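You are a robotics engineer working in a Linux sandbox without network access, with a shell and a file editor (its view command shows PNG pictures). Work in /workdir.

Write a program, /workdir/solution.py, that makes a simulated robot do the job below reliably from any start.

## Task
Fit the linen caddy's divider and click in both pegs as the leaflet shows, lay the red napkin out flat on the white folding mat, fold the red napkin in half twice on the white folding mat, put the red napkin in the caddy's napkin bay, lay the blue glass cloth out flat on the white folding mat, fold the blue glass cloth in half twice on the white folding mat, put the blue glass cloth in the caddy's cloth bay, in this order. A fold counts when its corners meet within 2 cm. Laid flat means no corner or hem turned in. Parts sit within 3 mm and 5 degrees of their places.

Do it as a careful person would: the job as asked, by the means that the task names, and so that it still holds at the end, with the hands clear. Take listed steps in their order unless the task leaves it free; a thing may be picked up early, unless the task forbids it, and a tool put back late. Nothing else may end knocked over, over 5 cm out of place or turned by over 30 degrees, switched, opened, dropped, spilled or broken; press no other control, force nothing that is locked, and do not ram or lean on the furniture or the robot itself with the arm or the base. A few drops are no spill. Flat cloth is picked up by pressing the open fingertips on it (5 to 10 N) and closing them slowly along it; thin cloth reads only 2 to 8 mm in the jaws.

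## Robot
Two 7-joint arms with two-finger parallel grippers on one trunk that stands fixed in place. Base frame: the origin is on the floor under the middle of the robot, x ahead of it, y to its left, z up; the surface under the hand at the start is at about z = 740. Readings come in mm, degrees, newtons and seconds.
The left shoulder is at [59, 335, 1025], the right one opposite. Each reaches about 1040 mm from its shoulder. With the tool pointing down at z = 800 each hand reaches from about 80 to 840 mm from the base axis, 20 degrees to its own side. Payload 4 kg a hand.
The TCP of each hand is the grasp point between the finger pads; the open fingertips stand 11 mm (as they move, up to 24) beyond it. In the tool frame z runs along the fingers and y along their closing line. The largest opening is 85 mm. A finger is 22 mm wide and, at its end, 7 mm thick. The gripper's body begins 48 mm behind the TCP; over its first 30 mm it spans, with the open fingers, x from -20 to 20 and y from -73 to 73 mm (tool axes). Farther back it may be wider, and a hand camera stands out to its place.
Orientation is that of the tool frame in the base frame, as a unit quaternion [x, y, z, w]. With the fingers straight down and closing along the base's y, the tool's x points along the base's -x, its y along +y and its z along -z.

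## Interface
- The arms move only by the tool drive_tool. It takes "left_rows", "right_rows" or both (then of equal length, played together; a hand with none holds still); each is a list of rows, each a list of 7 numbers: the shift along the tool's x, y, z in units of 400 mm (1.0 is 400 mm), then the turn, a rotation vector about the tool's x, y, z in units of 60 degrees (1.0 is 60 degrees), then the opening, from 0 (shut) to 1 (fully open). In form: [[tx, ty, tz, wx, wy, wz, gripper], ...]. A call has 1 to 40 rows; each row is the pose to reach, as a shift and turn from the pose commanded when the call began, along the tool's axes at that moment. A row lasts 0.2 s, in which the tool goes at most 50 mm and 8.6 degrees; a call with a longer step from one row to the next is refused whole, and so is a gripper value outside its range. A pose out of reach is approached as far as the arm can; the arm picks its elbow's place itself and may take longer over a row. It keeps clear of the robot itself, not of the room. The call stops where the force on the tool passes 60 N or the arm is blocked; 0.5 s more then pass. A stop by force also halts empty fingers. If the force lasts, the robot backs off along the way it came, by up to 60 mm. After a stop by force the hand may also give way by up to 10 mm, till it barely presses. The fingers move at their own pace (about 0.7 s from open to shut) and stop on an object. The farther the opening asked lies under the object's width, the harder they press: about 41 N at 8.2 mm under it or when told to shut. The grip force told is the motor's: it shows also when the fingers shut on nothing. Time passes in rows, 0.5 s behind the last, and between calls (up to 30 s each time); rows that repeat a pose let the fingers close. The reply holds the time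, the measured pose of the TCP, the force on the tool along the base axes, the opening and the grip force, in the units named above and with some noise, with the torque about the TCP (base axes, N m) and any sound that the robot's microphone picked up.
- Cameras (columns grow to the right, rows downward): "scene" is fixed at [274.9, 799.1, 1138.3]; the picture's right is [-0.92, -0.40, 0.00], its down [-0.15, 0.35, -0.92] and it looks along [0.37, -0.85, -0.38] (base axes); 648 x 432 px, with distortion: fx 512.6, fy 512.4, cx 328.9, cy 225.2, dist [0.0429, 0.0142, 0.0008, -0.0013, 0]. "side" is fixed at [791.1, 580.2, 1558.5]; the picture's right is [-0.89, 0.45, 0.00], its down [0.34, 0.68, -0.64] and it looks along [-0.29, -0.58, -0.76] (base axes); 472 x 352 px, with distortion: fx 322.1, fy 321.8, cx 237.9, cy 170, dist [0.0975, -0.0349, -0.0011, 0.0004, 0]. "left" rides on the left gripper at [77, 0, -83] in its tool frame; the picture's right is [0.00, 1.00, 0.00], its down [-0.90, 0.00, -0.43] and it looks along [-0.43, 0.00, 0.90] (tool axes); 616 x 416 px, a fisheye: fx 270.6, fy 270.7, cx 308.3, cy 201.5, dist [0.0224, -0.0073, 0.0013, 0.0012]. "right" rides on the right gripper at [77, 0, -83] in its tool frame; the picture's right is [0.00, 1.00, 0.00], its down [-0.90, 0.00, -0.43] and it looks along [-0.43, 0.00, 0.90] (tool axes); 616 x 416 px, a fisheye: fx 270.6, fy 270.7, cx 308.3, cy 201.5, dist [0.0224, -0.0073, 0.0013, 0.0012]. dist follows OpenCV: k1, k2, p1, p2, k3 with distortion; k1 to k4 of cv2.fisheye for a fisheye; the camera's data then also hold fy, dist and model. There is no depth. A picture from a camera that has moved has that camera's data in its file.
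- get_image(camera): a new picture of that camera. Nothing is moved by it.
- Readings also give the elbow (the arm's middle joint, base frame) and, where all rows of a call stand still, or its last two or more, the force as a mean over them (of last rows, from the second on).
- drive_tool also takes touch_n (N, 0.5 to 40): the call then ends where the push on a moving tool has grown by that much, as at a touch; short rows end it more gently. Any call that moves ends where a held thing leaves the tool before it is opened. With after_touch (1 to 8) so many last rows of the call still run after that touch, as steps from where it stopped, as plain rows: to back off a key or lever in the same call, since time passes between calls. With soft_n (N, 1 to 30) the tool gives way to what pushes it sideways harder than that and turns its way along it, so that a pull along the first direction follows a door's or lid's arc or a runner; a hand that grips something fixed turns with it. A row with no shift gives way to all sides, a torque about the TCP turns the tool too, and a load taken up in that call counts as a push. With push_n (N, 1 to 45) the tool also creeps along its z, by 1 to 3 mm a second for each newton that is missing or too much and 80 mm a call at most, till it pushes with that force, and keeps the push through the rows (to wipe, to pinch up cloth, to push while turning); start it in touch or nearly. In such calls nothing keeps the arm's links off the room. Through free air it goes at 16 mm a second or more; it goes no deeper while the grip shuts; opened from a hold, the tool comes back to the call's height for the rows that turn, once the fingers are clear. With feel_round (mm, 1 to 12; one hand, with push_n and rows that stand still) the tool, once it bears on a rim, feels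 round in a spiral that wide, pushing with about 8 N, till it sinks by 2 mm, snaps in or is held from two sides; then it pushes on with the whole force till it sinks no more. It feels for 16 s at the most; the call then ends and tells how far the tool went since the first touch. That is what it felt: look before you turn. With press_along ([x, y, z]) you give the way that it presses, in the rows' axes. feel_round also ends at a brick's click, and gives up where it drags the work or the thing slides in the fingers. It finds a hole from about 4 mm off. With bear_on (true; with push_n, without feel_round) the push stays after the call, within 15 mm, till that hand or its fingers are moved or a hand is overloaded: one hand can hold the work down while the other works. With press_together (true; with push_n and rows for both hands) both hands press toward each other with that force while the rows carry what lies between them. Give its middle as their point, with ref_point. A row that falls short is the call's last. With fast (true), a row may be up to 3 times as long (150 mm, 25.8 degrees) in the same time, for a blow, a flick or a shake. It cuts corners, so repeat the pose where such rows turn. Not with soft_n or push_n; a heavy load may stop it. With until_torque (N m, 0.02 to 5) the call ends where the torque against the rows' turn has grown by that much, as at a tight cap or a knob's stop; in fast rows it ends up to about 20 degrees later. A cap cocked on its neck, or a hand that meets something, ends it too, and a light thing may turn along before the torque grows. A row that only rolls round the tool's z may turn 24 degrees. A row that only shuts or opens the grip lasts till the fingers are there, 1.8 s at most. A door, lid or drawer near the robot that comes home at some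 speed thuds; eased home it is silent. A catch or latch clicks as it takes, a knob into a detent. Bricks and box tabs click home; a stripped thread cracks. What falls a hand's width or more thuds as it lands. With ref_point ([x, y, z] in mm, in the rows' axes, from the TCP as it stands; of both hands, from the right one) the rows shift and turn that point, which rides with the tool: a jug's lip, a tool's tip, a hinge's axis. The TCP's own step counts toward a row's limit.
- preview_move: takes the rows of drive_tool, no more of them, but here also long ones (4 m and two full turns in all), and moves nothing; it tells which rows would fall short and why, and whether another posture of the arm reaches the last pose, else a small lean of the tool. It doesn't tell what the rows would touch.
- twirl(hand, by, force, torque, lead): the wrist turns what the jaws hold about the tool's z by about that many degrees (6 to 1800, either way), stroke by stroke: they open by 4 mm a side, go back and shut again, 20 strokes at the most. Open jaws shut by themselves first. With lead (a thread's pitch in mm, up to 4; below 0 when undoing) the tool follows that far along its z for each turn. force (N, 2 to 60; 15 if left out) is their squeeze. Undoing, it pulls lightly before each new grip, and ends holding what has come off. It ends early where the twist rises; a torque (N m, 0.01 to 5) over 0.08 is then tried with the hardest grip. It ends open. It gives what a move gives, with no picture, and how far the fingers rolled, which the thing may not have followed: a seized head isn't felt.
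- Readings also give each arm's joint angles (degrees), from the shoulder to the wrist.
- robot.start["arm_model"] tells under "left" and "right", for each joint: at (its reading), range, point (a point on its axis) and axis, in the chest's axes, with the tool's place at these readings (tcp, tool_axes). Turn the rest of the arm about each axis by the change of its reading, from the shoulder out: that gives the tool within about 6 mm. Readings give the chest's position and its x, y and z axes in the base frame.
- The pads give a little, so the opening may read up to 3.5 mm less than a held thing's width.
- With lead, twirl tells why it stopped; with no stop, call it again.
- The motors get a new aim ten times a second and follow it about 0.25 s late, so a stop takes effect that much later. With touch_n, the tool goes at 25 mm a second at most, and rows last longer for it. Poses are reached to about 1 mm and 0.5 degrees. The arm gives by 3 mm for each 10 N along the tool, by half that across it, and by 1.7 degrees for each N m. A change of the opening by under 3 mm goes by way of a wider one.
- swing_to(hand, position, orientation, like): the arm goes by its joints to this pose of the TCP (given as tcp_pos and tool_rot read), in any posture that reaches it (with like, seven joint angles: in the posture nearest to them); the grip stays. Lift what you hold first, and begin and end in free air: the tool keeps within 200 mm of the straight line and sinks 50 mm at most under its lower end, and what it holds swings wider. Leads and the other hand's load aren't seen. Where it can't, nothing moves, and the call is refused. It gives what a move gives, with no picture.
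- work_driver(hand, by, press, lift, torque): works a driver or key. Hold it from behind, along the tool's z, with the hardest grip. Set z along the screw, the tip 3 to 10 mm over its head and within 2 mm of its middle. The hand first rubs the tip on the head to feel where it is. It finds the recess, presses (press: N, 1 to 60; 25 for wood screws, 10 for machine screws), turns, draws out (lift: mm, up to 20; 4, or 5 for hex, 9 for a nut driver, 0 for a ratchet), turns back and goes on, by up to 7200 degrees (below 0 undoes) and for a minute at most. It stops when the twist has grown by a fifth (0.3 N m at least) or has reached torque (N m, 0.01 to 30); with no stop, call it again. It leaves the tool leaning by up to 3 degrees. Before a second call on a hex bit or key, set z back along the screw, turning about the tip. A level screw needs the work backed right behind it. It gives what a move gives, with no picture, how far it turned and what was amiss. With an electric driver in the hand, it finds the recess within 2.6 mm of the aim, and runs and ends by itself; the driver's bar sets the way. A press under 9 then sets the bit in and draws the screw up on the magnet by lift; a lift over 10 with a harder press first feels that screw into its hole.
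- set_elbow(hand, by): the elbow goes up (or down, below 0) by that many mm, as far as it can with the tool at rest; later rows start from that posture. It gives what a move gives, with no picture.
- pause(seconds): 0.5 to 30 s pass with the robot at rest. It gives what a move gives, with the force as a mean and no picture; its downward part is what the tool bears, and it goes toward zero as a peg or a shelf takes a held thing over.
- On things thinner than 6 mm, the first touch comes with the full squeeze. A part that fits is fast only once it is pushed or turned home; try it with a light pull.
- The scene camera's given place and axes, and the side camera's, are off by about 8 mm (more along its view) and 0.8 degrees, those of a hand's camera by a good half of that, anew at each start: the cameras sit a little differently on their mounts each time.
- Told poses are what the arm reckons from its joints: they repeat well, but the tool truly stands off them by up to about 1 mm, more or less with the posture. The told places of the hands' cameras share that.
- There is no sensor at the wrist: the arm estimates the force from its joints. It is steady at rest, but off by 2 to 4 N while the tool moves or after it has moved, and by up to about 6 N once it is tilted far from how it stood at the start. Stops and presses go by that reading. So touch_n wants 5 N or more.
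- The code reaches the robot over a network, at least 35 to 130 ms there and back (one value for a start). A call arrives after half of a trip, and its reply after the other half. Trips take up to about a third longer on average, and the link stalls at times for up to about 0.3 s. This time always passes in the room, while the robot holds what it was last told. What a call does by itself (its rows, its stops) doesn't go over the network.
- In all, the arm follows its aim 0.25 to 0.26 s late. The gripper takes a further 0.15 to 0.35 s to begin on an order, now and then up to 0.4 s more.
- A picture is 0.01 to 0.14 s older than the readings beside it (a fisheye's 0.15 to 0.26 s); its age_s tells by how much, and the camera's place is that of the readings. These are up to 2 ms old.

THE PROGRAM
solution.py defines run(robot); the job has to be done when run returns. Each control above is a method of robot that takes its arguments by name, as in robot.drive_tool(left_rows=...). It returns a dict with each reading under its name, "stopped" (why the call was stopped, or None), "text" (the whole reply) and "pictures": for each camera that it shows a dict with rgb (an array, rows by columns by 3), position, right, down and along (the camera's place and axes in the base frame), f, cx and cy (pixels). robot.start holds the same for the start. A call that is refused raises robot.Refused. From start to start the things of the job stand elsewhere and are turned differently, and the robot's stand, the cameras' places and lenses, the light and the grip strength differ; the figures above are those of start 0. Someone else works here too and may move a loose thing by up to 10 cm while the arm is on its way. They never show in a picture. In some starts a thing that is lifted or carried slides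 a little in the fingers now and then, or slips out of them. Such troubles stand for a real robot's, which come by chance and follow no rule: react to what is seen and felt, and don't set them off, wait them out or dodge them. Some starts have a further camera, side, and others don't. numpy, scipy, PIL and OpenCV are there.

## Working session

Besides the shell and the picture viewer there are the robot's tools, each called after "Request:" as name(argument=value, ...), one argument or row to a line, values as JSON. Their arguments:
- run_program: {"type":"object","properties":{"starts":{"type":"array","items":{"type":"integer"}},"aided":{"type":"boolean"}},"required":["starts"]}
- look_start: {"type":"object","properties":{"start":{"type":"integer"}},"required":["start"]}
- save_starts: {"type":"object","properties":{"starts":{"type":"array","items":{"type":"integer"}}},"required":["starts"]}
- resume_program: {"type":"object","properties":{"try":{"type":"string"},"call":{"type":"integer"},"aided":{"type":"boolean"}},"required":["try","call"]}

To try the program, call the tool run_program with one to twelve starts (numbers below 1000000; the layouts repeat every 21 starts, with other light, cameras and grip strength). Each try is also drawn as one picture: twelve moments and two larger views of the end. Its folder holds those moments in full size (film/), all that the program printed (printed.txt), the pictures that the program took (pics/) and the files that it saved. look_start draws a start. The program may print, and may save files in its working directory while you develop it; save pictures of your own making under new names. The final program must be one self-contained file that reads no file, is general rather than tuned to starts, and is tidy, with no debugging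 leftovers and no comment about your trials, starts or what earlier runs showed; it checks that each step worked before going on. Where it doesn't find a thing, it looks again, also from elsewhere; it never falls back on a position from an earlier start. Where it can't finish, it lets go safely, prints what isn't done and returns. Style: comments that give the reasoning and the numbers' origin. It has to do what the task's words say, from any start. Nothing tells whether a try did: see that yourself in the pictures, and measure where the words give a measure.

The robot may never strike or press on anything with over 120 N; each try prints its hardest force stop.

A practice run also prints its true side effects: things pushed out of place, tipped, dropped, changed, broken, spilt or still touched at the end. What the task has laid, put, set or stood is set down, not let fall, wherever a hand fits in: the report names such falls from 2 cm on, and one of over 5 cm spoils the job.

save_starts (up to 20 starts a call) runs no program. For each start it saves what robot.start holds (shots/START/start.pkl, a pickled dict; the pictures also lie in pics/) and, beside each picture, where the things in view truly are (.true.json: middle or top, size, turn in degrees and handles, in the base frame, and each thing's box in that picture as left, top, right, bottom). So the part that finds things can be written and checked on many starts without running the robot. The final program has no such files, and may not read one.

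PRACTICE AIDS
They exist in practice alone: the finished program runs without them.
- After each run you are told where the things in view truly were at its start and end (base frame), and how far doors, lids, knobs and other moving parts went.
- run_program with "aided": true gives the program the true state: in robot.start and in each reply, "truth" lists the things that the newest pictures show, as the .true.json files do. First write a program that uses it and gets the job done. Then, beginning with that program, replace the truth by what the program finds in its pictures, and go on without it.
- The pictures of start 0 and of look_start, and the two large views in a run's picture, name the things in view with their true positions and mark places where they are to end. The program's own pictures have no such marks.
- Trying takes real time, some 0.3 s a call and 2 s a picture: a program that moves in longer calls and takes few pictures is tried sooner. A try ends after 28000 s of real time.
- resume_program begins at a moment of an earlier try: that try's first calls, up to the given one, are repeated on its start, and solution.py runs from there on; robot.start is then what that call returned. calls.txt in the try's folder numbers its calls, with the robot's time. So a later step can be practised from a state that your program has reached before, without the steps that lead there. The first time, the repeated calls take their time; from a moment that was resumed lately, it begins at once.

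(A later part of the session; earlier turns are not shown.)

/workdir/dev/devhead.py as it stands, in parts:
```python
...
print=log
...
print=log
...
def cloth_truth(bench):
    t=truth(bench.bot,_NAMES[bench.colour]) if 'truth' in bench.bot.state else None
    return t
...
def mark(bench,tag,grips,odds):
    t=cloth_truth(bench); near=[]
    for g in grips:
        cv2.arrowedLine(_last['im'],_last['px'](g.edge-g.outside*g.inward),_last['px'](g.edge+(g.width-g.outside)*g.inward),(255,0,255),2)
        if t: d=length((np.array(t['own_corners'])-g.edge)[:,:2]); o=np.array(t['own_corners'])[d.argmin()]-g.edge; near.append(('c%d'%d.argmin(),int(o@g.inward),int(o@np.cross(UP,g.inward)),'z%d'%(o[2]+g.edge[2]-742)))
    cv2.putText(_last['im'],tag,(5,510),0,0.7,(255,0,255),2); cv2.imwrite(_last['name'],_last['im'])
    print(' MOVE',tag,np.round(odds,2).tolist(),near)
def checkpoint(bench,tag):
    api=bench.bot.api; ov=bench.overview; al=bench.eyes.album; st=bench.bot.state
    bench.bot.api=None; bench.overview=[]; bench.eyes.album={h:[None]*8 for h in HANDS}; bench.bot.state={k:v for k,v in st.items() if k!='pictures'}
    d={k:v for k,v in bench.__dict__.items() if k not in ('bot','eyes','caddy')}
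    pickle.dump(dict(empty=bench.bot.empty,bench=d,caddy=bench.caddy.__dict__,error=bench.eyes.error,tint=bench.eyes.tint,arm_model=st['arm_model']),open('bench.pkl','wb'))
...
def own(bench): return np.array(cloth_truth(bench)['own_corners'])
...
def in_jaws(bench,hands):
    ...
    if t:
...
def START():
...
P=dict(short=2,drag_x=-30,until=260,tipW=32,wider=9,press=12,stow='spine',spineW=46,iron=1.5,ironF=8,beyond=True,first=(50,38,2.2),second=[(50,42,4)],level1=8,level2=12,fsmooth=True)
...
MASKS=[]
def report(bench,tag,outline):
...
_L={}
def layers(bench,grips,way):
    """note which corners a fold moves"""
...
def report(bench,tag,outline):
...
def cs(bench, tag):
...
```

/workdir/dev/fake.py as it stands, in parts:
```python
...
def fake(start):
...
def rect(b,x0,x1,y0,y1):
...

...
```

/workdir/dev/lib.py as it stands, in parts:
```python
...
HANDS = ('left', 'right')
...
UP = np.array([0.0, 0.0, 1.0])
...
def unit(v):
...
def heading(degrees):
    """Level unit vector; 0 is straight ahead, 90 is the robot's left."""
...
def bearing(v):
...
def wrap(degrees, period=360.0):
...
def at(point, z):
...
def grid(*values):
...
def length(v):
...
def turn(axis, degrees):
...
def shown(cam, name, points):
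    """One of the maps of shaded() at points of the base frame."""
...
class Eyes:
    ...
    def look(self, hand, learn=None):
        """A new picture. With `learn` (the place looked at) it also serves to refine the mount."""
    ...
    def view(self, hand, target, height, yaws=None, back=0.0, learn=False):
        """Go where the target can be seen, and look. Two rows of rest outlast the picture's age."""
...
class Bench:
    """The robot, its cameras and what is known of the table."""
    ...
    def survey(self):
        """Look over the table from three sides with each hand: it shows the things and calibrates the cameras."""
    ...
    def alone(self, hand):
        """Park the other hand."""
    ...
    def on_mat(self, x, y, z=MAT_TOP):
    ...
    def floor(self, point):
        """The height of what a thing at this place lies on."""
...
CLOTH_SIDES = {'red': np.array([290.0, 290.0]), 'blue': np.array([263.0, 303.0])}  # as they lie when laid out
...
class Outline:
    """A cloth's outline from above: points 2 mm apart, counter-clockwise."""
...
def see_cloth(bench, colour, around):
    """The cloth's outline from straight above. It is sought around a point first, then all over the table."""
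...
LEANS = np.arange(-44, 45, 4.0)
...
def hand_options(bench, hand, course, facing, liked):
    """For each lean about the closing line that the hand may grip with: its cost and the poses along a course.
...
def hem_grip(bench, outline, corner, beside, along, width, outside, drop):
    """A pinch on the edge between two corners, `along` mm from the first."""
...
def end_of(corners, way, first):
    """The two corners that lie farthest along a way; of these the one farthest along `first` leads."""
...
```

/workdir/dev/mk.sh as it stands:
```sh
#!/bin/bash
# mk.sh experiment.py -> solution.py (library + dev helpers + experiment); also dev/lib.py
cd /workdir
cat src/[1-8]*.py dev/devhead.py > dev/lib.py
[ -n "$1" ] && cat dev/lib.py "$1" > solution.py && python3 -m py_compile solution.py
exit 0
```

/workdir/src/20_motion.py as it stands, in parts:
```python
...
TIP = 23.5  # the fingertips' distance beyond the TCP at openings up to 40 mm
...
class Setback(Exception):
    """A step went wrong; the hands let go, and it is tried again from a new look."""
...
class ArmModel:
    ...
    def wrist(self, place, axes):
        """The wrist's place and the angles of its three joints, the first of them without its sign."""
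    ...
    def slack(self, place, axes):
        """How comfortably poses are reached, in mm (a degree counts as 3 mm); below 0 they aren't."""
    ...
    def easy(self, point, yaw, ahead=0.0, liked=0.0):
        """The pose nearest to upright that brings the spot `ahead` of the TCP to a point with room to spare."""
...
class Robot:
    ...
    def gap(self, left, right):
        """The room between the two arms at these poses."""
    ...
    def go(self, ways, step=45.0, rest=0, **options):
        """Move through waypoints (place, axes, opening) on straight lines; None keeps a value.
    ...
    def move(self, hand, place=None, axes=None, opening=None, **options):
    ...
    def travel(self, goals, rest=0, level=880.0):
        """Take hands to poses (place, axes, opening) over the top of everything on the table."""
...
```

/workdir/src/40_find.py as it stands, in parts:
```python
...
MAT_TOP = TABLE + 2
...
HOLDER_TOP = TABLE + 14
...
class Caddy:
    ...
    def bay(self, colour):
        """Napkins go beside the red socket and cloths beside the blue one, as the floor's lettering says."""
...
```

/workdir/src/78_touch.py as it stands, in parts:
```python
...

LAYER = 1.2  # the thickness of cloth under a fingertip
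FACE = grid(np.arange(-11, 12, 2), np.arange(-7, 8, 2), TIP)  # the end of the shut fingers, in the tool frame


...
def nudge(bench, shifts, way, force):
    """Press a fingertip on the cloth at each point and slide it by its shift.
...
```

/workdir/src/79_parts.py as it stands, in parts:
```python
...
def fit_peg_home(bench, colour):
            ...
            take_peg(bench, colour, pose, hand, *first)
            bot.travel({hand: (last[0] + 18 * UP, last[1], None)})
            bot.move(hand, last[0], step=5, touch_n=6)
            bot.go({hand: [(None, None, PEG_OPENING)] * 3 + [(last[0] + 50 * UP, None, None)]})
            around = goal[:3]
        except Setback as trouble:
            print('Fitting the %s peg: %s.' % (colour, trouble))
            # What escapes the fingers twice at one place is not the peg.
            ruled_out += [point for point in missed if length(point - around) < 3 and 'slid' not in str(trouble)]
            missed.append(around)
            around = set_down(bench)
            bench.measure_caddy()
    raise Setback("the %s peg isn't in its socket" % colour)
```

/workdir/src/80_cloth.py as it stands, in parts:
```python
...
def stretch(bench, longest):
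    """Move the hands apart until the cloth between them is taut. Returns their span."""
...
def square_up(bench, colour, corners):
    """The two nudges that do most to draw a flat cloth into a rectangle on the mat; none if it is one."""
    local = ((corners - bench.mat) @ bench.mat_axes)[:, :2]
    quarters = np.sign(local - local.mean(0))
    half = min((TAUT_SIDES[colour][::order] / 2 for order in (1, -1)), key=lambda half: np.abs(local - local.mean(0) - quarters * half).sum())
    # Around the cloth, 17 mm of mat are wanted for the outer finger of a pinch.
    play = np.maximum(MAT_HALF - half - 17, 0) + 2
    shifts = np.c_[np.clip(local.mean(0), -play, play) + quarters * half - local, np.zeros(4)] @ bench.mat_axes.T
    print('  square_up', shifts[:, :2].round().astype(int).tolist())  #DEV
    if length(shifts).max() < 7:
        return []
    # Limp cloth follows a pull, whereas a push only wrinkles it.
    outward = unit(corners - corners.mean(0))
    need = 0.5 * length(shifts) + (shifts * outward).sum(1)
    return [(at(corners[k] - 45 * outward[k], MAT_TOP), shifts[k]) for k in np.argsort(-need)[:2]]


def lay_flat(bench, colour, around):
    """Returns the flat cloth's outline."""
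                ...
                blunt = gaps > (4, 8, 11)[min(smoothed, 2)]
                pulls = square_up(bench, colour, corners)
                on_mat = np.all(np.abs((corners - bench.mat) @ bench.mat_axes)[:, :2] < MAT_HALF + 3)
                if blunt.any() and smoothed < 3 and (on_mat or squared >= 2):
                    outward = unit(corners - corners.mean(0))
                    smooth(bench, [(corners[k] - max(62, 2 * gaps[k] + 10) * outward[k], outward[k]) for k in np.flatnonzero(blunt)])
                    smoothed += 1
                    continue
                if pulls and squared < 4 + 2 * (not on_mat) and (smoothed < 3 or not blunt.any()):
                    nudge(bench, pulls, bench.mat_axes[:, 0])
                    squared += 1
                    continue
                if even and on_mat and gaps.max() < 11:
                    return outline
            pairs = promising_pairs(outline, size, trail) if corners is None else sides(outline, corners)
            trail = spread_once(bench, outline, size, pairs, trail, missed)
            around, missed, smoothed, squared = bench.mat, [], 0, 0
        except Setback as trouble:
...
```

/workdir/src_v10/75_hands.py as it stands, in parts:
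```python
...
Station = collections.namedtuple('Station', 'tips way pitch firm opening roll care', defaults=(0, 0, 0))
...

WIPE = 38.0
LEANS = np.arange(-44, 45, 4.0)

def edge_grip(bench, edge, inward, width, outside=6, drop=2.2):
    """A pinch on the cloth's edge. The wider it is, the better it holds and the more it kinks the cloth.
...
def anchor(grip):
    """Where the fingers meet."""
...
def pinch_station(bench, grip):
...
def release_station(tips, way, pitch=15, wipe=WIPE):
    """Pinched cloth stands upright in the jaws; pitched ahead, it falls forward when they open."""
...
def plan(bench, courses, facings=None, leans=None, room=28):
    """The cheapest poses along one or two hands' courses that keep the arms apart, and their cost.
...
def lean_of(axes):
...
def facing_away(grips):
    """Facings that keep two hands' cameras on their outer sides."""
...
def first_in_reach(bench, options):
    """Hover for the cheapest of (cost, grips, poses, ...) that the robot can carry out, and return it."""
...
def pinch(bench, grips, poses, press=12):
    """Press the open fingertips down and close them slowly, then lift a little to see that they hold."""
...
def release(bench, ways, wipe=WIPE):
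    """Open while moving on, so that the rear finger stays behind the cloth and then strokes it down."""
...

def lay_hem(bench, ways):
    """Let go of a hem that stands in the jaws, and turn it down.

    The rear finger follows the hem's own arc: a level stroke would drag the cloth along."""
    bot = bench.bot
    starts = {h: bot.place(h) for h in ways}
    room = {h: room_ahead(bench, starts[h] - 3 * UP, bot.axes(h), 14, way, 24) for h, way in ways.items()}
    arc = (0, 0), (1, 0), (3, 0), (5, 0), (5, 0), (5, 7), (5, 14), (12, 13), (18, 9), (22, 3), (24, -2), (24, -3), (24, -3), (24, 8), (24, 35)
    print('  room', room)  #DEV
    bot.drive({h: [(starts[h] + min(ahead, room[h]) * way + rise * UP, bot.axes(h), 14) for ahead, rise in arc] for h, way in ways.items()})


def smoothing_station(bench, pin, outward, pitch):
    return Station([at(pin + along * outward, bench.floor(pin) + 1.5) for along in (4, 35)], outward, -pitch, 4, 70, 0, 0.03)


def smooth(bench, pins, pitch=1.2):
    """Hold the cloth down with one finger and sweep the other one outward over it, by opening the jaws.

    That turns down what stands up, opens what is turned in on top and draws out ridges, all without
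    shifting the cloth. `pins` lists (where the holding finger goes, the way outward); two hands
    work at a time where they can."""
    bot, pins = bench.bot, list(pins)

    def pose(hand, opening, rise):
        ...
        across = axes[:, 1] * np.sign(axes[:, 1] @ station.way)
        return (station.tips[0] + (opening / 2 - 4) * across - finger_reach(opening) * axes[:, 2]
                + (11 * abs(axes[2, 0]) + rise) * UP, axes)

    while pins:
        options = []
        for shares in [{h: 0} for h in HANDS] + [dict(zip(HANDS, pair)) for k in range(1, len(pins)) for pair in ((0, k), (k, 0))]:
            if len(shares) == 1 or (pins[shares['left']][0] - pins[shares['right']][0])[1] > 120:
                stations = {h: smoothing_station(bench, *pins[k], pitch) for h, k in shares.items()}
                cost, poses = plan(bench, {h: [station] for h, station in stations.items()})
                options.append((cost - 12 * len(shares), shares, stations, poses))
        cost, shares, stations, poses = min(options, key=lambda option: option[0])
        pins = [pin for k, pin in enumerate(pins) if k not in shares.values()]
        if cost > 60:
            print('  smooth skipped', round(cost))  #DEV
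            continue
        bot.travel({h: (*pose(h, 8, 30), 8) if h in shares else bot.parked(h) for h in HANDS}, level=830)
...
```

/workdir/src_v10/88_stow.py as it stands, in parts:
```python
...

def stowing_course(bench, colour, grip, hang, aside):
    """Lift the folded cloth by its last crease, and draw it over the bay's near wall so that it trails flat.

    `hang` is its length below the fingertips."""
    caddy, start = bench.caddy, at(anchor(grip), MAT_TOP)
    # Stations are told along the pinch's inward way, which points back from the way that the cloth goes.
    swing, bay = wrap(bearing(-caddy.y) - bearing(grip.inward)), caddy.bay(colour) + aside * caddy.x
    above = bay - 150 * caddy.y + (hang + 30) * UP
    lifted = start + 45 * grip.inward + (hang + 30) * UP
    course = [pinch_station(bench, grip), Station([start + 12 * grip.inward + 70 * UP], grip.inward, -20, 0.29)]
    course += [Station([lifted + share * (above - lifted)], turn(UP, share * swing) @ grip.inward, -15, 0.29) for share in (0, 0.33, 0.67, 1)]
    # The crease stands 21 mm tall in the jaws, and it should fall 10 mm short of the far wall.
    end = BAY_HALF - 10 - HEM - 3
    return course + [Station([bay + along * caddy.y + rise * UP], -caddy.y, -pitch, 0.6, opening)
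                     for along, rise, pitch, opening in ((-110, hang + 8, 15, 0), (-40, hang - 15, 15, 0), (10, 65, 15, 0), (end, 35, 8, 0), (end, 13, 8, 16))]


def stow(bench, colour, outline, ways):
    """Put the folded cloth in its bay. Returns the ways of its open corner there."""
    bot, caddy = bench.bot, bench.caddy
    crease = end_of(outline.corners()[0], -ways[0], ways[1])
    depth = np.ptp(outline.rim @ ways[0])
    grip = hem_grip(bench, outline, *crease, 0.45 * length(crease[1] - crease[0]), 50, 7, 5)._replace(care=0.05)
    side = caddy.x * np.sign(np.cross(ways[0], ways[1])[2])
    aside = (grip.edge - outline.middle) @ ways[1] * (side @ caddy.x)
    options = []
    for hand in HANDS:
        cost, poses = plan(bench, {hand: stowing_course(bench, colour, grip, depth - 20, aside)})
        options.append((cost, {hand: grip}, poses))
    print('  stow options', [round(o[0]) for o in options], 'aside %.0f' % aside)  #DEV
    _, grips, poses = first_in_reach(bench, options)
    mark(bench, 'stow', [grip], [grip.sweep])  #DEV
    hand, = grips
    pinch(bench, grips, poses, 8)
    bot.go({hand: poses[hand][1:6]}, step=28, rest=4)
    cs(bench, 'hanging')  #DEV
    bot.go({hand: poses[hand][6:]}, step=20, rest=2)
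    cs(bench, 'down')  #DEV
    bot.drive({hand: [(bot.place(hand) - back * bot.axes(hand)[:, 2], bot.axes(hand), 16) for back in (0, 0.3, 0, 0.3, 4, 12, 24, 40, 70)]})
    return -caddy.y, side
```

```bash
cd /workdir && ls runs | tail -40 | tr '\n' ' '; echo; ls runs/069* | head -40; grep -h "ONCE\|TWICE\|FLAT\|STOWED" runs/069*/log.txt | cut -c1-200 | head -70
```

```text
065_start1504 066_start1504 067_start1504 068_start1504 069_start1766 069_start1788 069_start1812 069_start1835 069_start1861 069_start1887 069_start1910 069_start1914 069_start1940 069_start1966 069_start1994 069_start2001 070_start2016 070_start2042 070_start2068 070_start2090 070_start2117 070_start2122 070_start2146 070_start2170 070_start2196 070_start2219 070_start2240 070_start2266 071_start2016 071_start2042 071_start2068 071_start2090 071_start2117 071_start2122 071_start2146 071_start2170 071_start2193 071_start2196 071_start2240 071_start2266 
runs/069_start1766:
bench.pkl
calls.txt
film
film.png
log.txt
look01.jpg
look01.pkl
look02.jpg
look02.pkl
look03.jpg
look03.pkl
look04.jpg
look04.pkl
look05.jpg
look05.pkl
look06.jpg
look06.pkl
look07.jpg
look07.pkl
look08.jpg
look08.pkl
look09.jpg
look09.pkl
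look10.jpg
look10.pkl
pics
printed.txt
solution.py

runs/069_start1788:
bench.pkl
calls.txt
film
film.png
log.txt
look01.jpg
look01.pkl
look02.jpg
look02.pkl
  FLAT t254 [[-137, -159, 6], [-129, 129, 1], [158, 137, 1], [158, -158, 1]] top 7 d [288, 287, 295, 295, 417, 405] open 0.99
ONCE t=283 sides [292, 137, 300, 140] l(ahead 7 in -10 z 14/1) r(ahead -5 in 5 z 15/6) top 15
CHECKPOINT ONCE t 282.9 real 541 cpu 23
  FLAT t295 [[-152, 124, 6], [-148, -150, 6], [161, -144, 3], [134, 116, 1]] top 11 d [274, 309, 261, 286, 412, 387] open 0.98
ONCE t=337 sides [133, 308, 111, 307] l(ahead 18 in -5 z 12/3) r(ahead -19 in 43 z 9/1) top 18
CHECKPOINT ONCE t 337.2 real 684 cpu 30
ONCE t=388 sides [136, 317, 150, 307] l(ahead 25 in -9 z 4/3) r(ahead -9 in 56 z 16/1) top 16
CHECKPOINT ONCE t 388.3 real 755 cpu 32
ONCE t=439 sides [126, 314, 109, 304] l(ahead 21 in -6 z 1/3) r(ahead -8 in 58 z 16/1) top 16
CHECKPOINT ONCE t 438.6 real 820 cpu 35
ONCE t=493 sides [122, 319, 152, 305] l(ahead 16 in -10 z 3/2) r(ahead 25 in 35 z 25/1) top 25
CHECKPOINT ONCE t 493.4 real 892 cpu 36
  FLAT t327 [[142, -137, 1], [129, 148, 8], [-159, 160, 6], [-144, -121, 13]] top 14 d [285, 288, 281, 286, 422, 383] open 1.0
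ONCE t=366 sides [289, 138, 300, 145] l(ahead -9 in 12 z 2/3) r(ahead -3 in -1 z 13/15) top 15
CHECKPOINT ONCE t 366.2 real 684 cpu 36
  FLAT t302 [[-154, -142, 1], [141, -137, 12], [141, 153, 1], [-143, 152, 15]] top 15 d [295, 290, 284, 294, 417, 405] open 0.98
ONCE t=346 sides [140, 303, 136, 287] l(ahead 19 in 18 z 12/1) r(ahead 6 in -0 z 6/1) top 21
CHECKPOINT ONCE t 346.4 real 635 cpu 32
  FLAT t236 [[152, -163, 15], [156, 104, 1], [-148, 120, 7], [-152, -158, 1]] top 15 d [267, 304, 278, 304, 412, 404] open 1.0
ONCE t=277 sides [137, 310, 127, 307] l(ahead -6 in -6 z 13/2) r(ahead -11 in 21 z 13/1) top 16
CHECKPOINT ONCE t 276.6 real 491 cpu 30
ONCE t=320 sides [139, 315, 134, 305] l(ahead -5 in -6 z 14/2) r(ahead -6 in 25 z 12/1) top 15
CHECKPOINT ONCE t 319.9 real 564 cpu 32
ONCE t=364 sides [138, 316, 139, 301] l(ahead -4 in -6 z 10/2) r(ahead 2 in 29 z 10/1) top 15
CHECKPOINT ONCE t 364.5 real 625 cpu 34
ONCE t=429 sides [312, 137, 307, 129] l(ahead 12 in 1 z 8/1) r(ahead -8 in 12 z 10/1) top 16
CHECKPOINT ONCE t 429.1 real 719 cpu 36
TWICE t=501 sides [161, 144, 165, 150] SPREAD xy 49 3d 49 L2-4 [[-9, 22], [35, 0], [10, 1]] z [1, 5, 3, 14] top 23
CHECKPOINT TWICE t 500.8 real 846 cpu 38
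  FLAT t222 [[-139, 133, 11], [157, 131, 1], [158, -155, 1], [-137, -157, 1]] top 11 d [296, 286, 295, 290, 413, 411] open 0.98
ONCE t=275 sides [297, 139, 295, 146] l(ahead 12 in 5 z 8/1) r(ahead -31 in 19 z 21/1) top 21
CHECKPOINT ONCE t 275.4 real 566 cpu 27
ONCE t=320 sides [296, 146, 303, 152] l(ahead 19 in 4 z 5/1) r(ahead -27 in 21 z 7/1) top 16
CHECKPOINT ONCE t 320.2 real 651 cpu 29
ONCE t=364 sides [296, 149, 289, 151] l(ahead 19 in 4 z 3/1) r(ahead -18 in 31 z 10/1) top 16
CHECKPOINT ONCE t 364.4 real 716 cpu 30
ONCE t=406 sides [296, 151, 296, 152] l(ahead 19 in 4 z 3/1) r(ahead -20 in 25 z 7/1) top 16
CHECKPOINT ONCE t 405.6 real 778 cpu 32
  FLAT t263 [[-154, 115, 1], [-155, -159, 1], [151, -154, 9], [154, 115, 8]] top 9 d [274, 306, 269, 308, 406, 413] open 0.99
ONCE t=300 sides [276, 145, 280, 152] l(ahead 16 in 16 z 9/1) r(ahead 1 in 2 z 13/1) top 15
CHECKPOINT ONCE t 299.9 real 597 cpu 31
ONCE t=344 sides [279, 151, 278, 142] l(ahead 4 in 4 z 6/1) r(ahead 7 in 5 z 11/1) top 15
CHECKPOINT ONCE t 343.7 real 658 cpu 33
  FLAT t232 [[-140, 140, 7], [156, 130, 13], [148, -155, 1], [-147, -140, 1]] top 13 d [296, 285, 295, 280, 412, 406] open 0.97
ONCE t=267 sides [289, 146, 300, 142] l(ahead 4 in 3 z 2/3) r(ahead -11 in -4 z 13/1) top 15
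CHECKPOINT ONCE t 266.6 real 529 cpu 19
  FLAT t282 [[154, 138, 2], [153, -153, 1], [-134, -159, 1], [-140, 139, 1]] top 10 d [291, 287, 298, 294, 413, 413] open 0.98
ONCE t=326 sides [293, 137, 288, 136] l(ahead 3 in 16 z 17/1) r(ahead 8 in -1 z 9/1) top 17
CHECKPOINT ONCE t 326.3 real 621 cpu 32
  FLAT t208 [[-136, 153, 6], [139, 146, 14], [140, -155, 8], [-135, -154, 4]] top 14 d [275, 301, 275, 307, 413, 406] open 1.0
ONCE t=252 sides [303, 124, 312, 129] l(ahead 4 in 12 z 3/4) r(ahead 9 in 5 z 13/3) top 16
CHECKPOINT ONCE t 251.8 real 424 cpu 25
ONCE t=290 sides [304, 128, 311, 130] l(ahead 4 in 11 z 3/4) r(ahead 15 in -1 z 6/2) top 17
CHECKPOINT ONCE t 290.3 real 492 cpu 26
ONCE t=331 sides [129, 311, 139, 310] l(ahead 3 in 1 z 4/3) r(ahead 18 in 4 z 5/3) top 17
CHECKPOINT ONCE t 331.0 real 564 cpu 28
ONCE t=376 sides [129, 309, 133, 308] l(ahead 4 in 7 z 2/2) r(ahead 3 in -5 z 8/2) top 19
CHECKPOINT ONCE t 375.8 real 626 cpu 30
TWICE t=443 sides [143, 190, 159, 185] SPREAD xy 70 3d 75 L2-4 [[-7, 19], [46, -26], [43, -11]] z [3, 4, 31, 7] top 31
CHECKPOINT TWICE t 442.9 real 732 cpu 33
```

```bash
cd /workdir && cp -r src src_v11 && cat > src/85_fold.py <<'EOF'


# ---------------------------------------------------------------- folding
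# A corner is named by its `ways`: the outward directions of its two edges, the fold's direction first.

def corner_of(outline, ways):
    """Where the outermost edges near a corner would meet. The last 14 mm are left out, as a tip may stand up."""
    corner = outline.box[np.argmax(outline.box @ sum(ways))]
    for _ in range(3):
        local = (outline.rim - corner) @ np.transpose(ways)
        corner = corner + sum(way * max(local[(np.abs(local[:, 1 - k] + 25) < 11) & (np.abs(local[:, k]) < 70), k], default=0)
                              for k, way in enumerate(ways))
    return corner


def corner_grip(bench, outline, ways, width):
    """A pinch on a corner, along its diagonal."""
    corner, inward = corner_of(outline, ways), -unit(sum(ways))
    near = outline.rim[length(np.cross(outline.rim - corner, inward)) < 11]
    return edge_grip(bench, corner + min((near - corner) @ inward, default=0) * inward, inward, width, 9, width * np.radians(3))


def folding_course(bench, grip, end, way):
    """From a pinch over to `end`, where the corner points along `way`."""
    start, swing = at(anchor(grip), MAT_TOP), wrap(bearing(way) - bearing(grip.inward))
    # The arc stays a tenth inside the half circle about the crease, so the lower half isn't lifted.
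    arc = [Station([start + (end - start) * s + np.sin(np.pi * s) ** 0.8 * 0.45 * length(end - start) * UP],
                   turn(UP, s * swing) @ grip.inward, 15 * s - 3, 0.29) for s in np.arange(1, 8) / 8]
    return [pinch_station(bench, grip)] + arc + [release_station(end, way, P['pitch'], wipe=10)]


def halved(outline, way):
    """The outline that a fold along this way should leave."""
    side = np.cross(UP, way)
    ring = [corner_of(outline, (way, sign * side)) for sign in (1, -1)]
    ring += [(corner_of(outline, (way, sign * side)) + corner_of(outline, (-way, sign * side))) / 2 for sign in (-1, 1)]
    return Outline(np.concatenate([np.linspace(ring[k - 1], ring[k], 100, endpoint=False) for k in range(4)]), True)


def fold_options(bench, outline, way, opened=None):
    """The ways to share a fold between the hands, as (cost, grips, poses, ways at the end).

    For the second fold, `opened` points from the first crease to the open side; that side's grip comes first."""
    second = opened is not None
    sides = np.outer((1, -1), opened if second else np.cross(UP, way))
    widths, tucks, bias = P['second'] if second else P['first']
    grips = [corner_grip(bench, outline, (-way, side), width) for side, width in zip(sides, widths)]
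    ways = unit(way + sides)
    ends = np.array([corner_of(outline, (way, side)) for side in sides]) - np.array(tucks)[:, None] * ways + bias * way
    # The cloth between the hands doesn't stretch.
    excess = unit(ends[1] - ends[0]) * max(length(ends[1] - ends[0]) - length(anchor(grips[1]) - anchor(grips[0])) - P['give'], 0)
    ends += np.outer((0, -1) if second else (0.5, -0.5), excess)
    courses = [folding_course(bench, grip, at(end, MAT_TOP + (P['level2'] if second else P['level1'])), along)
               for grip, end, along in zip(grips, ends, ways)]
    if second:
        # The hands are too wide to stand upright this close, and beside the crease one layer brings the other along.
        courses[1][0] = courses[1][0]._replace(care=0.02)
    options = []
    for hands in itertools.permutations(HANDS):
        taken = dict(zip(hands, grips))
        if (taken['left'].edge - taken['right'].edge)[1] > -60:
            cost, poses = plan(bench, dict(zip(hands, courses)), facing_away(taken) if second else None)
            # A fold needs the whole sweep, to catch every layer and to keep the cloth in its place.
            options.append((cost + 30 * sum(grip.sweep < grip.width for grip in grips), taken, poses, dict(zip(hands, ways))))
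    return options


def fold(bench, colour, outline, way, opened=None):
    """Carry two corners over to the other two. If a layer stays behind, they are laid back and the result is False."""
    bot, options = bench.bot, fold_options(bench, outline, way, opened)
    print('  fold options', [(np.round(o[0]).item(), ''.join(h[0] for h in o[1])) for o in options], round(bearing(way)))  #DEV
    _, grips, poses, ways = first_in_reach(bench, options)
    mark(bench, 'fold', list(grips.values()), [g.sweep for g in grips.values()])  #DEV
    layers(bench, grips, way)  #DEV
    pinch(bench, grips, poses, P['press'] if opened is None else P['press2'])
    passed = 1
    if opened is not None:
        (hand, grip), passed = next(iter(grips.items())), 3
        bot.go({h: poses[h][1:passed] for h in grips}, step=25, rest=2)
        place = grip.edge + grid(np.arange(6, 31, 3), np.arange(-6, 7, 3)) @ np.array([grip.inward, np.cross(UP, grip.inward)])
        cam = bench.eyes.look(hand)
        seen = shown(cam, colour, place)
        print('  left behind? %.2f of %d' % ((seen > 0.5).mean(), np.isfinite(seen).sum()), in_jaws(bench, grips))  #DEV
        cv2.imwrite('behind%03d.jpg' % bot.state['time_s'], cam['rgb'][..., ::-1])  #DEV
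        if (seen > 0.5).mean() > 0.25:
            bot.go({h: [poses[h][1], (poses[h][0][0] + 6 * UP, poses[h][0][1], None)] for h in grips}, step=25, rest=1)
            release(bench, {h: -grip.inward for h, grip in grips.items()}, wipe=10)
            return False
    bot.go({h: poses[h][passed:] for h in grips}, step=25, rest=1)
    print('  over pitch %s lean %s' % ([round(np.degrees(np.arcsin(-bot.axes(h)[:, 2] @ ways[h]))) for h in grips], [round(lean_of(bot.axes(h))) for h in grips]), in_jaws(bench, grips))  #DEV
    stack(bench, 'held')  #DEV
    release(bench, ways, wipe=10)
    stack(bench, 'laid')  #DEV
    return True


def fold_ways(bench, outline):
    """The directions of the two folds that the arms find easiest."""
    x, y = bench.mat_axes.T[:2]
    best = np.inf, (x, -y)
    for first, second in ((x, -y), (-x, -y), (-y, -x), (-y, x), (y, x)):
        options = fold_options(bench, outline, first), fold_options(bench, halved(outline, first), second, first)
        # The far tips stand up from being held last, which helps the second pinch to catch both layers.
        # With the last crease toward the caddy, the cloth goes in without a turn.
        cost = sum(min(option[0] for option in each) for each in options) + P['prefer'] * (first @ x < 0.5) + 15 * abs(second @ x)
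        print('   ways', round(bearing(first)), round(bearing(second)), [np.round(min(option[0] for option in each)).item() for each in options])  #DEV
        if cost < best[0]:
            best = cost, (first, second)
        if cost < 60:
            break
    return best[1]


def turn_down(bench, corners, layers):
    """Smooth the tips of some corners, given as (place, ways), of a cloth with so many layers."""
    smooth(bench, [(corner - 58 * unit(sum(ways)), unit(sum(ways))) for corner, ways in corners], layers)


def align(bench, colour, bases):
    """Slide the upper half back where the outline has grown past the lower half's corners, given as (place, ways).

    Returns the outline and the most that it still sticks out."""
    for attempt in range(P['aligns'] + 1):
        outline = see_cloth(bench, colour, (bases[0][0] + bases[1][0]) / 2 - 70 * bases[0][1][0])
        report(bench, 'ONCE', outline)  #DEV
        corners = [corner_of(outline, ways) for _, ways in bases]
        overs = np.array([np.array(ways) @ (corner - base) for corner, (base, ways) in zip(corners, bases)])
        print('   overs', overs.round().tolist())  #DEV
        # What the upper half sticks out at one end, it falls short at the other.
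        aside = np.maximum(overs[:, 1], 0) @ [ways[1] for _, ways in bases]
        shifts = [-aside - max(over[0] - 1, 0) * ways[0] for over, (_, ways) in zip(overs, bases)]
        if attempt == P['aligns'] or length(np.array(shifts)).max() < 7:
            return outline, length(np.array(shifts)).max()
        nudge(bench, [(at(corner - 34 * sum(ways), MAT_TOP), 1.1 * shift) for corner, (_, ways), shift in zip(corners, bases, shifts)
                      if length(shift) > 4], bases[0][1][0], 5)


def fold_twice(bench, colour, outline):
    """Returns the folded cloth's outline, the ways of its open corner and how far the corners are apart there."""
    first, second = fold_ways(bench, outline)
    bases = [(corner_of(outline, ways), ways) for ways in ((first, second), (first, -second))]
    fold(bench, colour, outline, first)
    for _ in range(3):
        turn_down(bench, bases, 2)
        stack(bench, 'smoothed')  #DEV
        outline, apart = align(bench, colour, bases)
        checkpoint(bench, 'once')  #DEV
        if apart > 20 or outline.area > 0.6 * CLOTH_SIDES[colour].prod():
            raise Setback("the corners of the first fold don't meet")
        if P['closeups']: close_up(bench, bases[1][0], 'once')  #DEV
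        base = corner_of(outline, (second, first)), (second, first)
        if fold(bench, colour, outline, second, first):
            break
    else:
        raise Setback('the fingers catch only one layer')
    outline = see_cloth(bench, colour, base[0] - 70 * sum(base[1])); report(bench, 'TWICE', outline)  #DEV
    turn_down(bench, [base], 4)
    outline = see_cloth(bench, colour, base[0] - 70 * sum(base[1]))
    report(bench, 'TWICE', outline)  #DEV
    over = np.array(base[1]) @ (corner_of(outline, base[1]) - base[0])
    print('   over', over.round().tolist())  #DEV
    if P['closeups']: close_up(bench, base[0], 'twice')  #DEV
    return outline, base[1], length(over)
EOF
python3 - <<'EOF'
import re
p='/workdir/src/88_stow.py'; s=open(p).read()
s=s.replace('''def stowing_course(''','''HEM = 21.0  # so much of a pinched crease stands upright in the jaws


def crease_grip(bench, outline, ways):
    """A wide pinch on the last crease, which holds all four layers."""
    ends = [corner_of(outline, (-ways[0], sign * ways[1])) for sign in (1, -1)]
    along = unit(ends[1] - ends[0])
    point, inward = 0.55 * ends[0] + 0.45 * ends[1], np.cross(UP, along) * np.sign(np.cross(UP, along) @ ways[0])
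    offsets = outline.rim - point
    # The outer finger has to clear whatever sticks out most across its width.
    near = (np.abs(offsets @ along) < 12) & (length(offsets) < 40)
    return edge_grip(bench, point + min(offsets[near] @ inward, default=0) * inward, inward, 50, 7, 5)._replace(care=0.05)


def stowing_course(''')
s=s.replace('''    crease = end_of(outline.corners()[0], -ways[0], ways[1])
    depth = np.ptp(outline.rim @ ways[0])
    grip = hem_grip(bench, outline, *crease, 0.45 * length(crease[1] - crease[0]), 50, 7, 5)._replace(care=0.05)
''','''    grip, depth = crease_grip(bench, outline, ways), np.ptp(outline.rim @ ways[0])
''')
s=s.replace("cs(bench, 'hanging')","stack(bench, 'hanging')").replace("cs(bench, 'down')","stack(bench, 'down')")
open(p,'w').write(s)

p='/workdir/src/75_hands.py'; s=open(p).read()
a=s.index('def lay_hem'); b=s.index('def smoothing_station')
s=s[:a]+s[b:]
s=s.replace('''def smoothing_station(bench, pin, outward, pitch):
    return Station([at(pin + along * outward, bench.floor(pin) + 1.5) for along in (4, 35)], outward, -pitch, 4, 70, 0, 0.03)
''','''def smoothing_station(bench, pin, outward, layers):
    """The sweeping finger is pitched up enough to pass over the layers without dragging them."""
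    return Station([at(pin + along * outward, bench.floor(pin) + 0.3 + LAYER * layers) for along in (4, 35)],
                   outward, -0.8 - 0.4 * layers, 4, 70, 0, 0.03)
''')
s=s.replace('def smooth(bench, pins, pitch=1.2):','def smooth(bench, pins, layers=1):').replace('smoothing_station(bench, *pins[k], pitch)','smoothing_station(bench, *pins[k], layers)')
s=s.replace("WIPE = 38.0\n","LAYER = 1.2  # the thickness of cloth under a fingertip\nWIPE = 38.0\n")
open(p,'w').write(s)
p='/workdir/src/78_touch.py'; s=open(p).read()
s=s.replace("LAYER = 1.2  # the thickness of cloth under a fingertip\n","")
open(p,'w').write(s)

p='/workdir/src/80_cloth.py'; s=open(p).read()
s=s.replace("nudge(bench, pulls, bench.mat_axes[:, 0])","nudge(bench, pulls, bench.mat_axes[:, 0], 8.5)")
s=s.replace("if length(shifts).max() < 7:","if length(shifts).max() < 9:")
s=s.replace("if pulls and squared < 4 + 2 * (not on_mat) and (smoothed < 3 or not blunt.any()):",
 "# A cloth that covers too little has a hem or a pleat turned in, which no nudge draws out.\n                if pulls and squared < 3 + 2 * (not on_mat) and (smoothed < 3 or not blunt.any()) and outline.area > 0.93 * size.prod():")
open(p,'w').write(s)

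p='/workdir/src/79_parts.py'; s=open(p).read()
s=s.replace('''            ruled_out += [point for point in missed if length(point - around) < 3 and 'slid' not in str(trouble)]
            missed.append(around)
''','''            if around is not None and 'slid' not in str(trouble):
                ruled_out += [point for point in missed if length(point - around) < 3]
                missed.append(around)
''')
open(p,'w').write(s)
EOF
cat >> dev/devhead.py <<'EOF'
def stack(bench, tag):
    t=cloth_truth(bench)
    if not t or 'pairs' not in _L: return
    T=np.array(t['own_corners']); Z=(T[:,2]-742).astype(int); out='   %s t%.0f'%(tag,bench.bot.state['time_s'])
    if 'stack' not in _L:
        for h,(a,b,side) in sorted(_L['pairs'].items()): d=T[a]-T[b]; out+=' %s(ahead %.0f in %.0f z %d/%d)'%(h[0],d@_L['first'],-d@side,Z[a],Z[b])
    else:
        S=_L['stack']; ax=np.array([_L['second'],_L['first']])
        out+=' SPREAD 3d %.0f L2-4 %s z %s'%(length(T[:,None]-T).max(),((T[S[1:]]-T[S[0]])@ax.T).round().astype(int).tolist(),Z[S].tolist())
    print(out)
def close_up(bench,point,tag):
    if 'truth' not in bench.bot.state: return
    h='left' if point[1]>bench.mat[1]+50 else 'right'
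    try:
        bench.alone(h); cam=bench.eyes.view(h,at(point,744),150)
    except Setback: return
    pickle.dump(dict(cam={k:x for k,x in cam.items() if k not in ('red','blue','white','grey','light')},tint=bench.eyes.tint[h],colour=bench.colour,corners=own(bench),point=point,L=dict(_L)),open('close_%s%d.pkl'%(tag,bench.bot.state['time_s']),'wb'))
P.update(first=((32,32),(17,17),4),second=((32,40),(16,30),0),give=8,pitch=20,level1=5,level2=8,prefer=30,aligns=2,closeups=True,press2=12)
EOF
cat > dev/e72.py <<'EOF'
import traceback
def setup(robot):
    bench=Bench(robot); bench.survey(); bot=bench.bot
    allt={x['name']:x for x in list(robot.start['truth'])+list(bench.bot.state['truth'])}
    t=allt.get('parts holder') or allt['caddy divider']; c=np.array(t['centre']); a=heading(t['yaw'])
    if t['name']!='parts holder': c=c-[17,0,0]
    bench.holder=[(c-75*a,c+75*a,35,HOLDER_TOP),(c+[17,0,0]-94*a,c+[17,0,0]+94*a,12,804)]
    for n,x in allt.items():
        if 'peg' in n:
            p=np.array(x['centre'])
            if np.all(np.abs(p-bench.mat)[:2]<205):
                h='left' if p[1]>bench.mat[1] else 'right'; bench.alone(h)
                place,axes=bot.arm[h].easy(at(p,748),0,TIP)
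                bot.travel({h:(place+45*UP,axes,60)}); bot.go({h:[(place,axes,60),(place,axes,0)]},rest=3)
                try: bot.travel({h:(*bot.arm[h].easy(np.array([bench.mat[0]-80,bench.mat[1]+480 if h=='left' else -720,790]),0,TIP),None)})
                except Setback: pass
                bot.go({h:[(None,None,60)]},rest=1); bot.move(h,bot.place(h)+80*UP)
            else: MASKS.append(p)
    return bench
def rest_of(bench, colour, outline):
    outline, ways, apart = fold_twice(bench, colour, outline); print('APART', apart)
    ways = stow(bench, colour, outline, ways); stack(bench, 'free')
    outline = see_cloth(bench, colour, bench.caddy.bay(colour)); report(bench, 'STOWED', outline)
def run(robot):
    bench = setup(robot); k = START() // 21
    colour = 'blue' if k % 2 else 'red'; bench.colour = colour
    if colour == 'blue': P['drag_x'] = 90
    P.update(until=330)
    print(colour)
    try:
        outline = lay_flat(bench, colour, bench.on_mat(0, -350)); checkpoint(bench, 'flat'); cs(bench, 'FLAT')
        rest_of(bench, colour, outline)
    except Setback as e: print('SETBACK', e)
    except Exception: print(traceback.format_exc())
EOF
dev/mk.sh dev/e72.py
cat > dev/f11.py <<'EOF'
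from fake import *
import time
for s in (1,3,0,4,5,10,11,17,16):
    b,api=fake(s); o=rect(b,-149,149,-155,143); t=time.time()
    print('start',s,b.mat)
    first,second=fold_ways(b,o); print('  chosen',round(bearing(first)),round(bearing(second)),'%.1fs'%(time.time()-t))
    for opt in (fold_options(b,o,first),fold_options(b,halved(o,first),second,first)):
        c,g,p,w=min(opt,key=lambda o:o[0])
        print('    ',round(c),[(h,'lean',round(lean_of(p[h][0][1])),round(lean_of(p[h][-1][1])),'pitch',round(np.degrees(np.arcsin(-p[h][-1][1][:,2]@w[h])))) for h in g] if p else None)
EOF
cd dev && python3 f11.py
```

```text
start 1 [ 398. -135.  742.]
   ways 0 -90 [81.0, 19.0]
   ways -180 -90 [37.0, 91.0]
   ways -90 -180 [55.0, 182.0]
   ways -90 0 [55.0, 101.0]
   ways 90 0 [193.0, 50.0]
  chosen 0 -90 9.3s
     81 [('left', 'lean', -4, -4, 'pitch', 20), ('right', 'lean', -20, -19, 'pitch', 19)]
     19 [('right', 'lean', 0, 0, 'pitch', 20), ('left', 'lean', -16, -19, 'pitch', 19)]
start 3 [448. -35. 742.]
   ways 0 -90 [94.0, 27.0]
   ways -180 -90 [40.0, 58.0]
   ways -90 -180 [37.0, 69.0]
   ways -90 0 [37.0, 65.0]
   ways 90 0 [30.0, 74.0]
  chosen 0 -90 9.4s
     94 [('left', 'lean', -16, -11, 'pitch', 20), ('right', 'lean', -16, -15, 'pitch', 19)]
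     27 [('right', 'lean', -4, -4, 'pitch', 20), ('left', 'lean', -20, -19, 'pitch', 19)]
start 0 [498. -35. 742.]
   ways 0 -90 [46.0, 261.0]
   ways -180 -90 [31.0, 43.0]
   ways -90 -180 [49.0, 60.0]
   ways -90 0 [49.0, 48.0]
   ways 90 0 [36.0, 39.0]
  chosen -180 -90 8.9s
     31 [('right', 'lean', -4, -15, 'pitch', 19), ('left', 'lean', 0, -19, 'pitch', 14)]
     43 [('left', 'lean', -12, -11, 'pitch', 20), ('right', 'lean', -4, -4, 'pitch', 20)]
start 4 [ 498. -135.  742.]
   ways 0 -90 [30.0, 47.0]
   ways -180 -90 [18.0, 150.0]
   ways -90 -180 [208.0, 71.0]
   ways -90 0 [208.0, 54.0]
   ways 90 0 [27.0, 33.0]
  chosen 0 -90 9.8s
     30 [('left', 'lean', 0, 4, 'pitch', 20), ('right', 'lean', -12, -11, 'pitch', 20)]
     47 [('right', 'lean', -8, -8, 'pitch', 20), ('left', 'lean', -28, -26, 'pitch', 18)]
start 5 [ 548. -185.  742.]
   ways 0 -90 [21.0, inf]
   ways -180 -90 [22.0, 150.0]
   ways -90 -180 [269.0, 97.0]
   ways -90 0 [269.0, 39.0]
   ways 90 0 [219.0, 42.0]
  chosen -180 -90 9.7s
     22 [('right', 'lean', 0, -8, 'pitch', 20), ('left', 'lean', 4, -15, 'pitch', 19)]
     150 [('left', 'lean', -28, -26, 'pitch', 18), ('right', 'lean', 12, 11, 'pitch', 20)]
start 10 [598. -85. 742.]
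   ways 0 -90 [21.0, 1159.0]
   ways -180 -90 [38.0, 58.0]
   ways -90 -180 [inf, 59.0]
   ways -90 0 [inf, 34.0]
   ways 90 0 [284.0, 39.0]
  chosen -180 -90 10.0s
     38 [('right', 'lean', 0, -8, 'pitch', 20), ('left', 'lean', 8, 8, 'pitch', 10)]
     58 [('left', 'lean', -16, -22, 'pitch', 18), ('right', 'lean', -8, -8, 'pitch', 20)]
start 11 [598. -35. 742.]
   ways 0 -90 [19.0, inf]
   ways -180 -90 [31.0, 59.0]
   ways -90 -180 [inf, 57.0]
   ways -90 0 [inf, 32.0]
   ways 90 0 [inf, 36.0]
  chosen -180 -90 10.0s
     31 [('right', 'lean', 0, 4, 'pitch', 5), ('left', 'lean', 4, 4, 'pitch', 5)]
     59 [('left', 'lean', -16, -19, 'pitch', 19), ('right', 'lean', -8, -8, 'pitch', 20)]
start 17 [ 547. -135.  742.]
   ways 0 -90 [24.0, inf]
   ways -180 -90 [19.0, 75.0]
   ways -90 -180 [inf, 62.0]
   ways -90 0 [inf, 42.0]
   ways 90 0 [81.0, 36.0]
  chosen -180 -90 9.6s
     19 [('right', 'lean', 0, -8, 'pitch', 20), ('left', 'lean', 0, -19, 'pitch', 19)]
     75 [('left', 'lean', -20, -19, 'pitch', 19), ('right', 'lean', 4, 4, 'pitch', 20)]
start 16 [447.  15. 742.]
   ways 0 -90 [112.0, 78.0]
   ways -180 -90 [40.0, 46.0]
   ways -90 -180 [29.0, 68.0]
   ways -90 0 [29.0, 62.0]
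   ways 90 0 [39.0, 84.0]
  chosen -180 -90 9.1s
     40 [('right', 'lean', 0, 0, 'pitch', -5), ('left', 'lean', 0, 0, 'pitch', -5)]
     46 [('right', 'lean', -4, -20, 'pitch', 5), ('left', 'lean', 0, 0, 'pitch', 20)]
```

```bash
cd /workdir/dev && cat > f12.py <<'EOF'
from fake import *
for s in (3,1):
  b,api=fake(s); o=rect(b,-149,149,-155,143); x,y=np.eye(3)[:2]
  for h,side in (('left',y),('right',-y)):
    g=corner_grip(b,o,(-x,side),32); w=unit(x+side); end=corner_of(o,(x,side))-17*w
    course=folding_course(b,g,at(end,747),w)
    for f in (1,-1):
        ops=hand_options(b,h,course,f,None); k=int(np.argmin([c for c,_ in ops]))
        print(s,h,f,'best lean',LEANS[k],round(ops[k][0]),'lean0',round(ops[11][0]),[round(float(b.bot.arm[h].slack(p,a))) for p,a,_ in ops[11][1]],[round(float(b.bot.arm[h].wrist(p,a)[3])) for p,a,_ in ops[11][1]], [round(float(b.bot.arm[h].wrist(p,a)[2])) for p,a,_ in ops[11][1]])
  for op in fold_options(b,o,x):
    if op[2]: print([round(b.bot.gap(*pr)) for pr in zip(op[2]['left'],op[2]['right'])])
EOF
python3 f12.py
```

```text
3 left 1 best lean -12.0 57 lean0 90 [-21, 35, 70, 97, 107, 115, 93, 84, 69] [-87, -96, -103, -111, -113, -121, -129, -132, -137] [13, 32, 43, 52, 56, 58, 59, 52, 62]
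3 left -1 best lean -16.0 47 lean0 81 [-21, 35, 70, 97, 115, 126, 130, 128, 99] [93, 84, 77, 69, 62, 55, 47, 40, 39] [13, 32, 43, 52, 58, 62, 63, 63, 68]
3 right 1 best lean 12.0 67 lean0 139 [-41, 22, 60, 87, 106, 118, 122, 122, 114] [-112, -96, -87, -79, -71, -63, -56, -48, -47] [6, 27, 40, 49, 55, 59, 61, 61, 67]
3 right -1 best lean -16.0 46 lean0 144 [-41, 22, 60, 87, 106, 110, 112, 97, 80] [68, 84, 93, 101, 109, 112, 120, 128, 133] [6, 27, 40, 49, 55, 57, 57, 56, 67]
[189, 155, 143, 134, 134, 141, 156, 172, 208]
1 left 1 best lean 4.0 31 lean0 46 [-2, 47, 71, 85, 100, 79, 48, 30, 45] [-107, -112, -111, -113, -127, -134, -111, -116, -145] [19, 36, 44, 48, 56, 58, 36, 30, 57]
1 left -1 best lean -4.0 6 lean0 26 [-2, 47, 79, 103, 119, 127, 128, 123, 113] [73, 68, 62, 56, 49, 43, 36, 30, 32] [19, 36, 46, 54, 60, 62, 63, 61, 63]
1 right 1 best lean 8.0 249 lean0 438 [-140, 8, 42, 70, 89, 100, 104, 102, 125] [68, -22, -101, -91, -82, -74, -66, -59, -57] [8, 40, 34, 44, 50, 53, 55, 54, 62]
1 right -1 best lean -20.0 75 lean0 441 [-140, 22, 42, 70, 89, 100, 97, 84, 111] [-112, -13, 79, 89, 98, 106, 109, 111, 123] [8, 40, 34, 44, 50, 53, 52, 48, 62]
[203, 172, 163, 157, 158, 166, 178, 191, 221]
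```

```bash
cd /workdir && python3 - <<'EOF'
p='dev/e72.py'; s=open(p).read()
s=s.replace("    P.update(until=330)\n","    P.update(until=330, prefer=70 if START()%21 in (3,4,13,19,20) else -20 if START()%21 in (0,2,10,11) else 0)\n")
open(p,'w').write(s)
print([21*k+l for k,l in zip(range(108,120),(3,4,13,19,20,8,0,2,10,11,5,17))])
EOF
dev/mk.sh dev/e72.py
```

```text
[2271, 2293, 2323, 2350, 2372, 2381, 2394, 2417, 2446, 2468, 2483, 2516]
```

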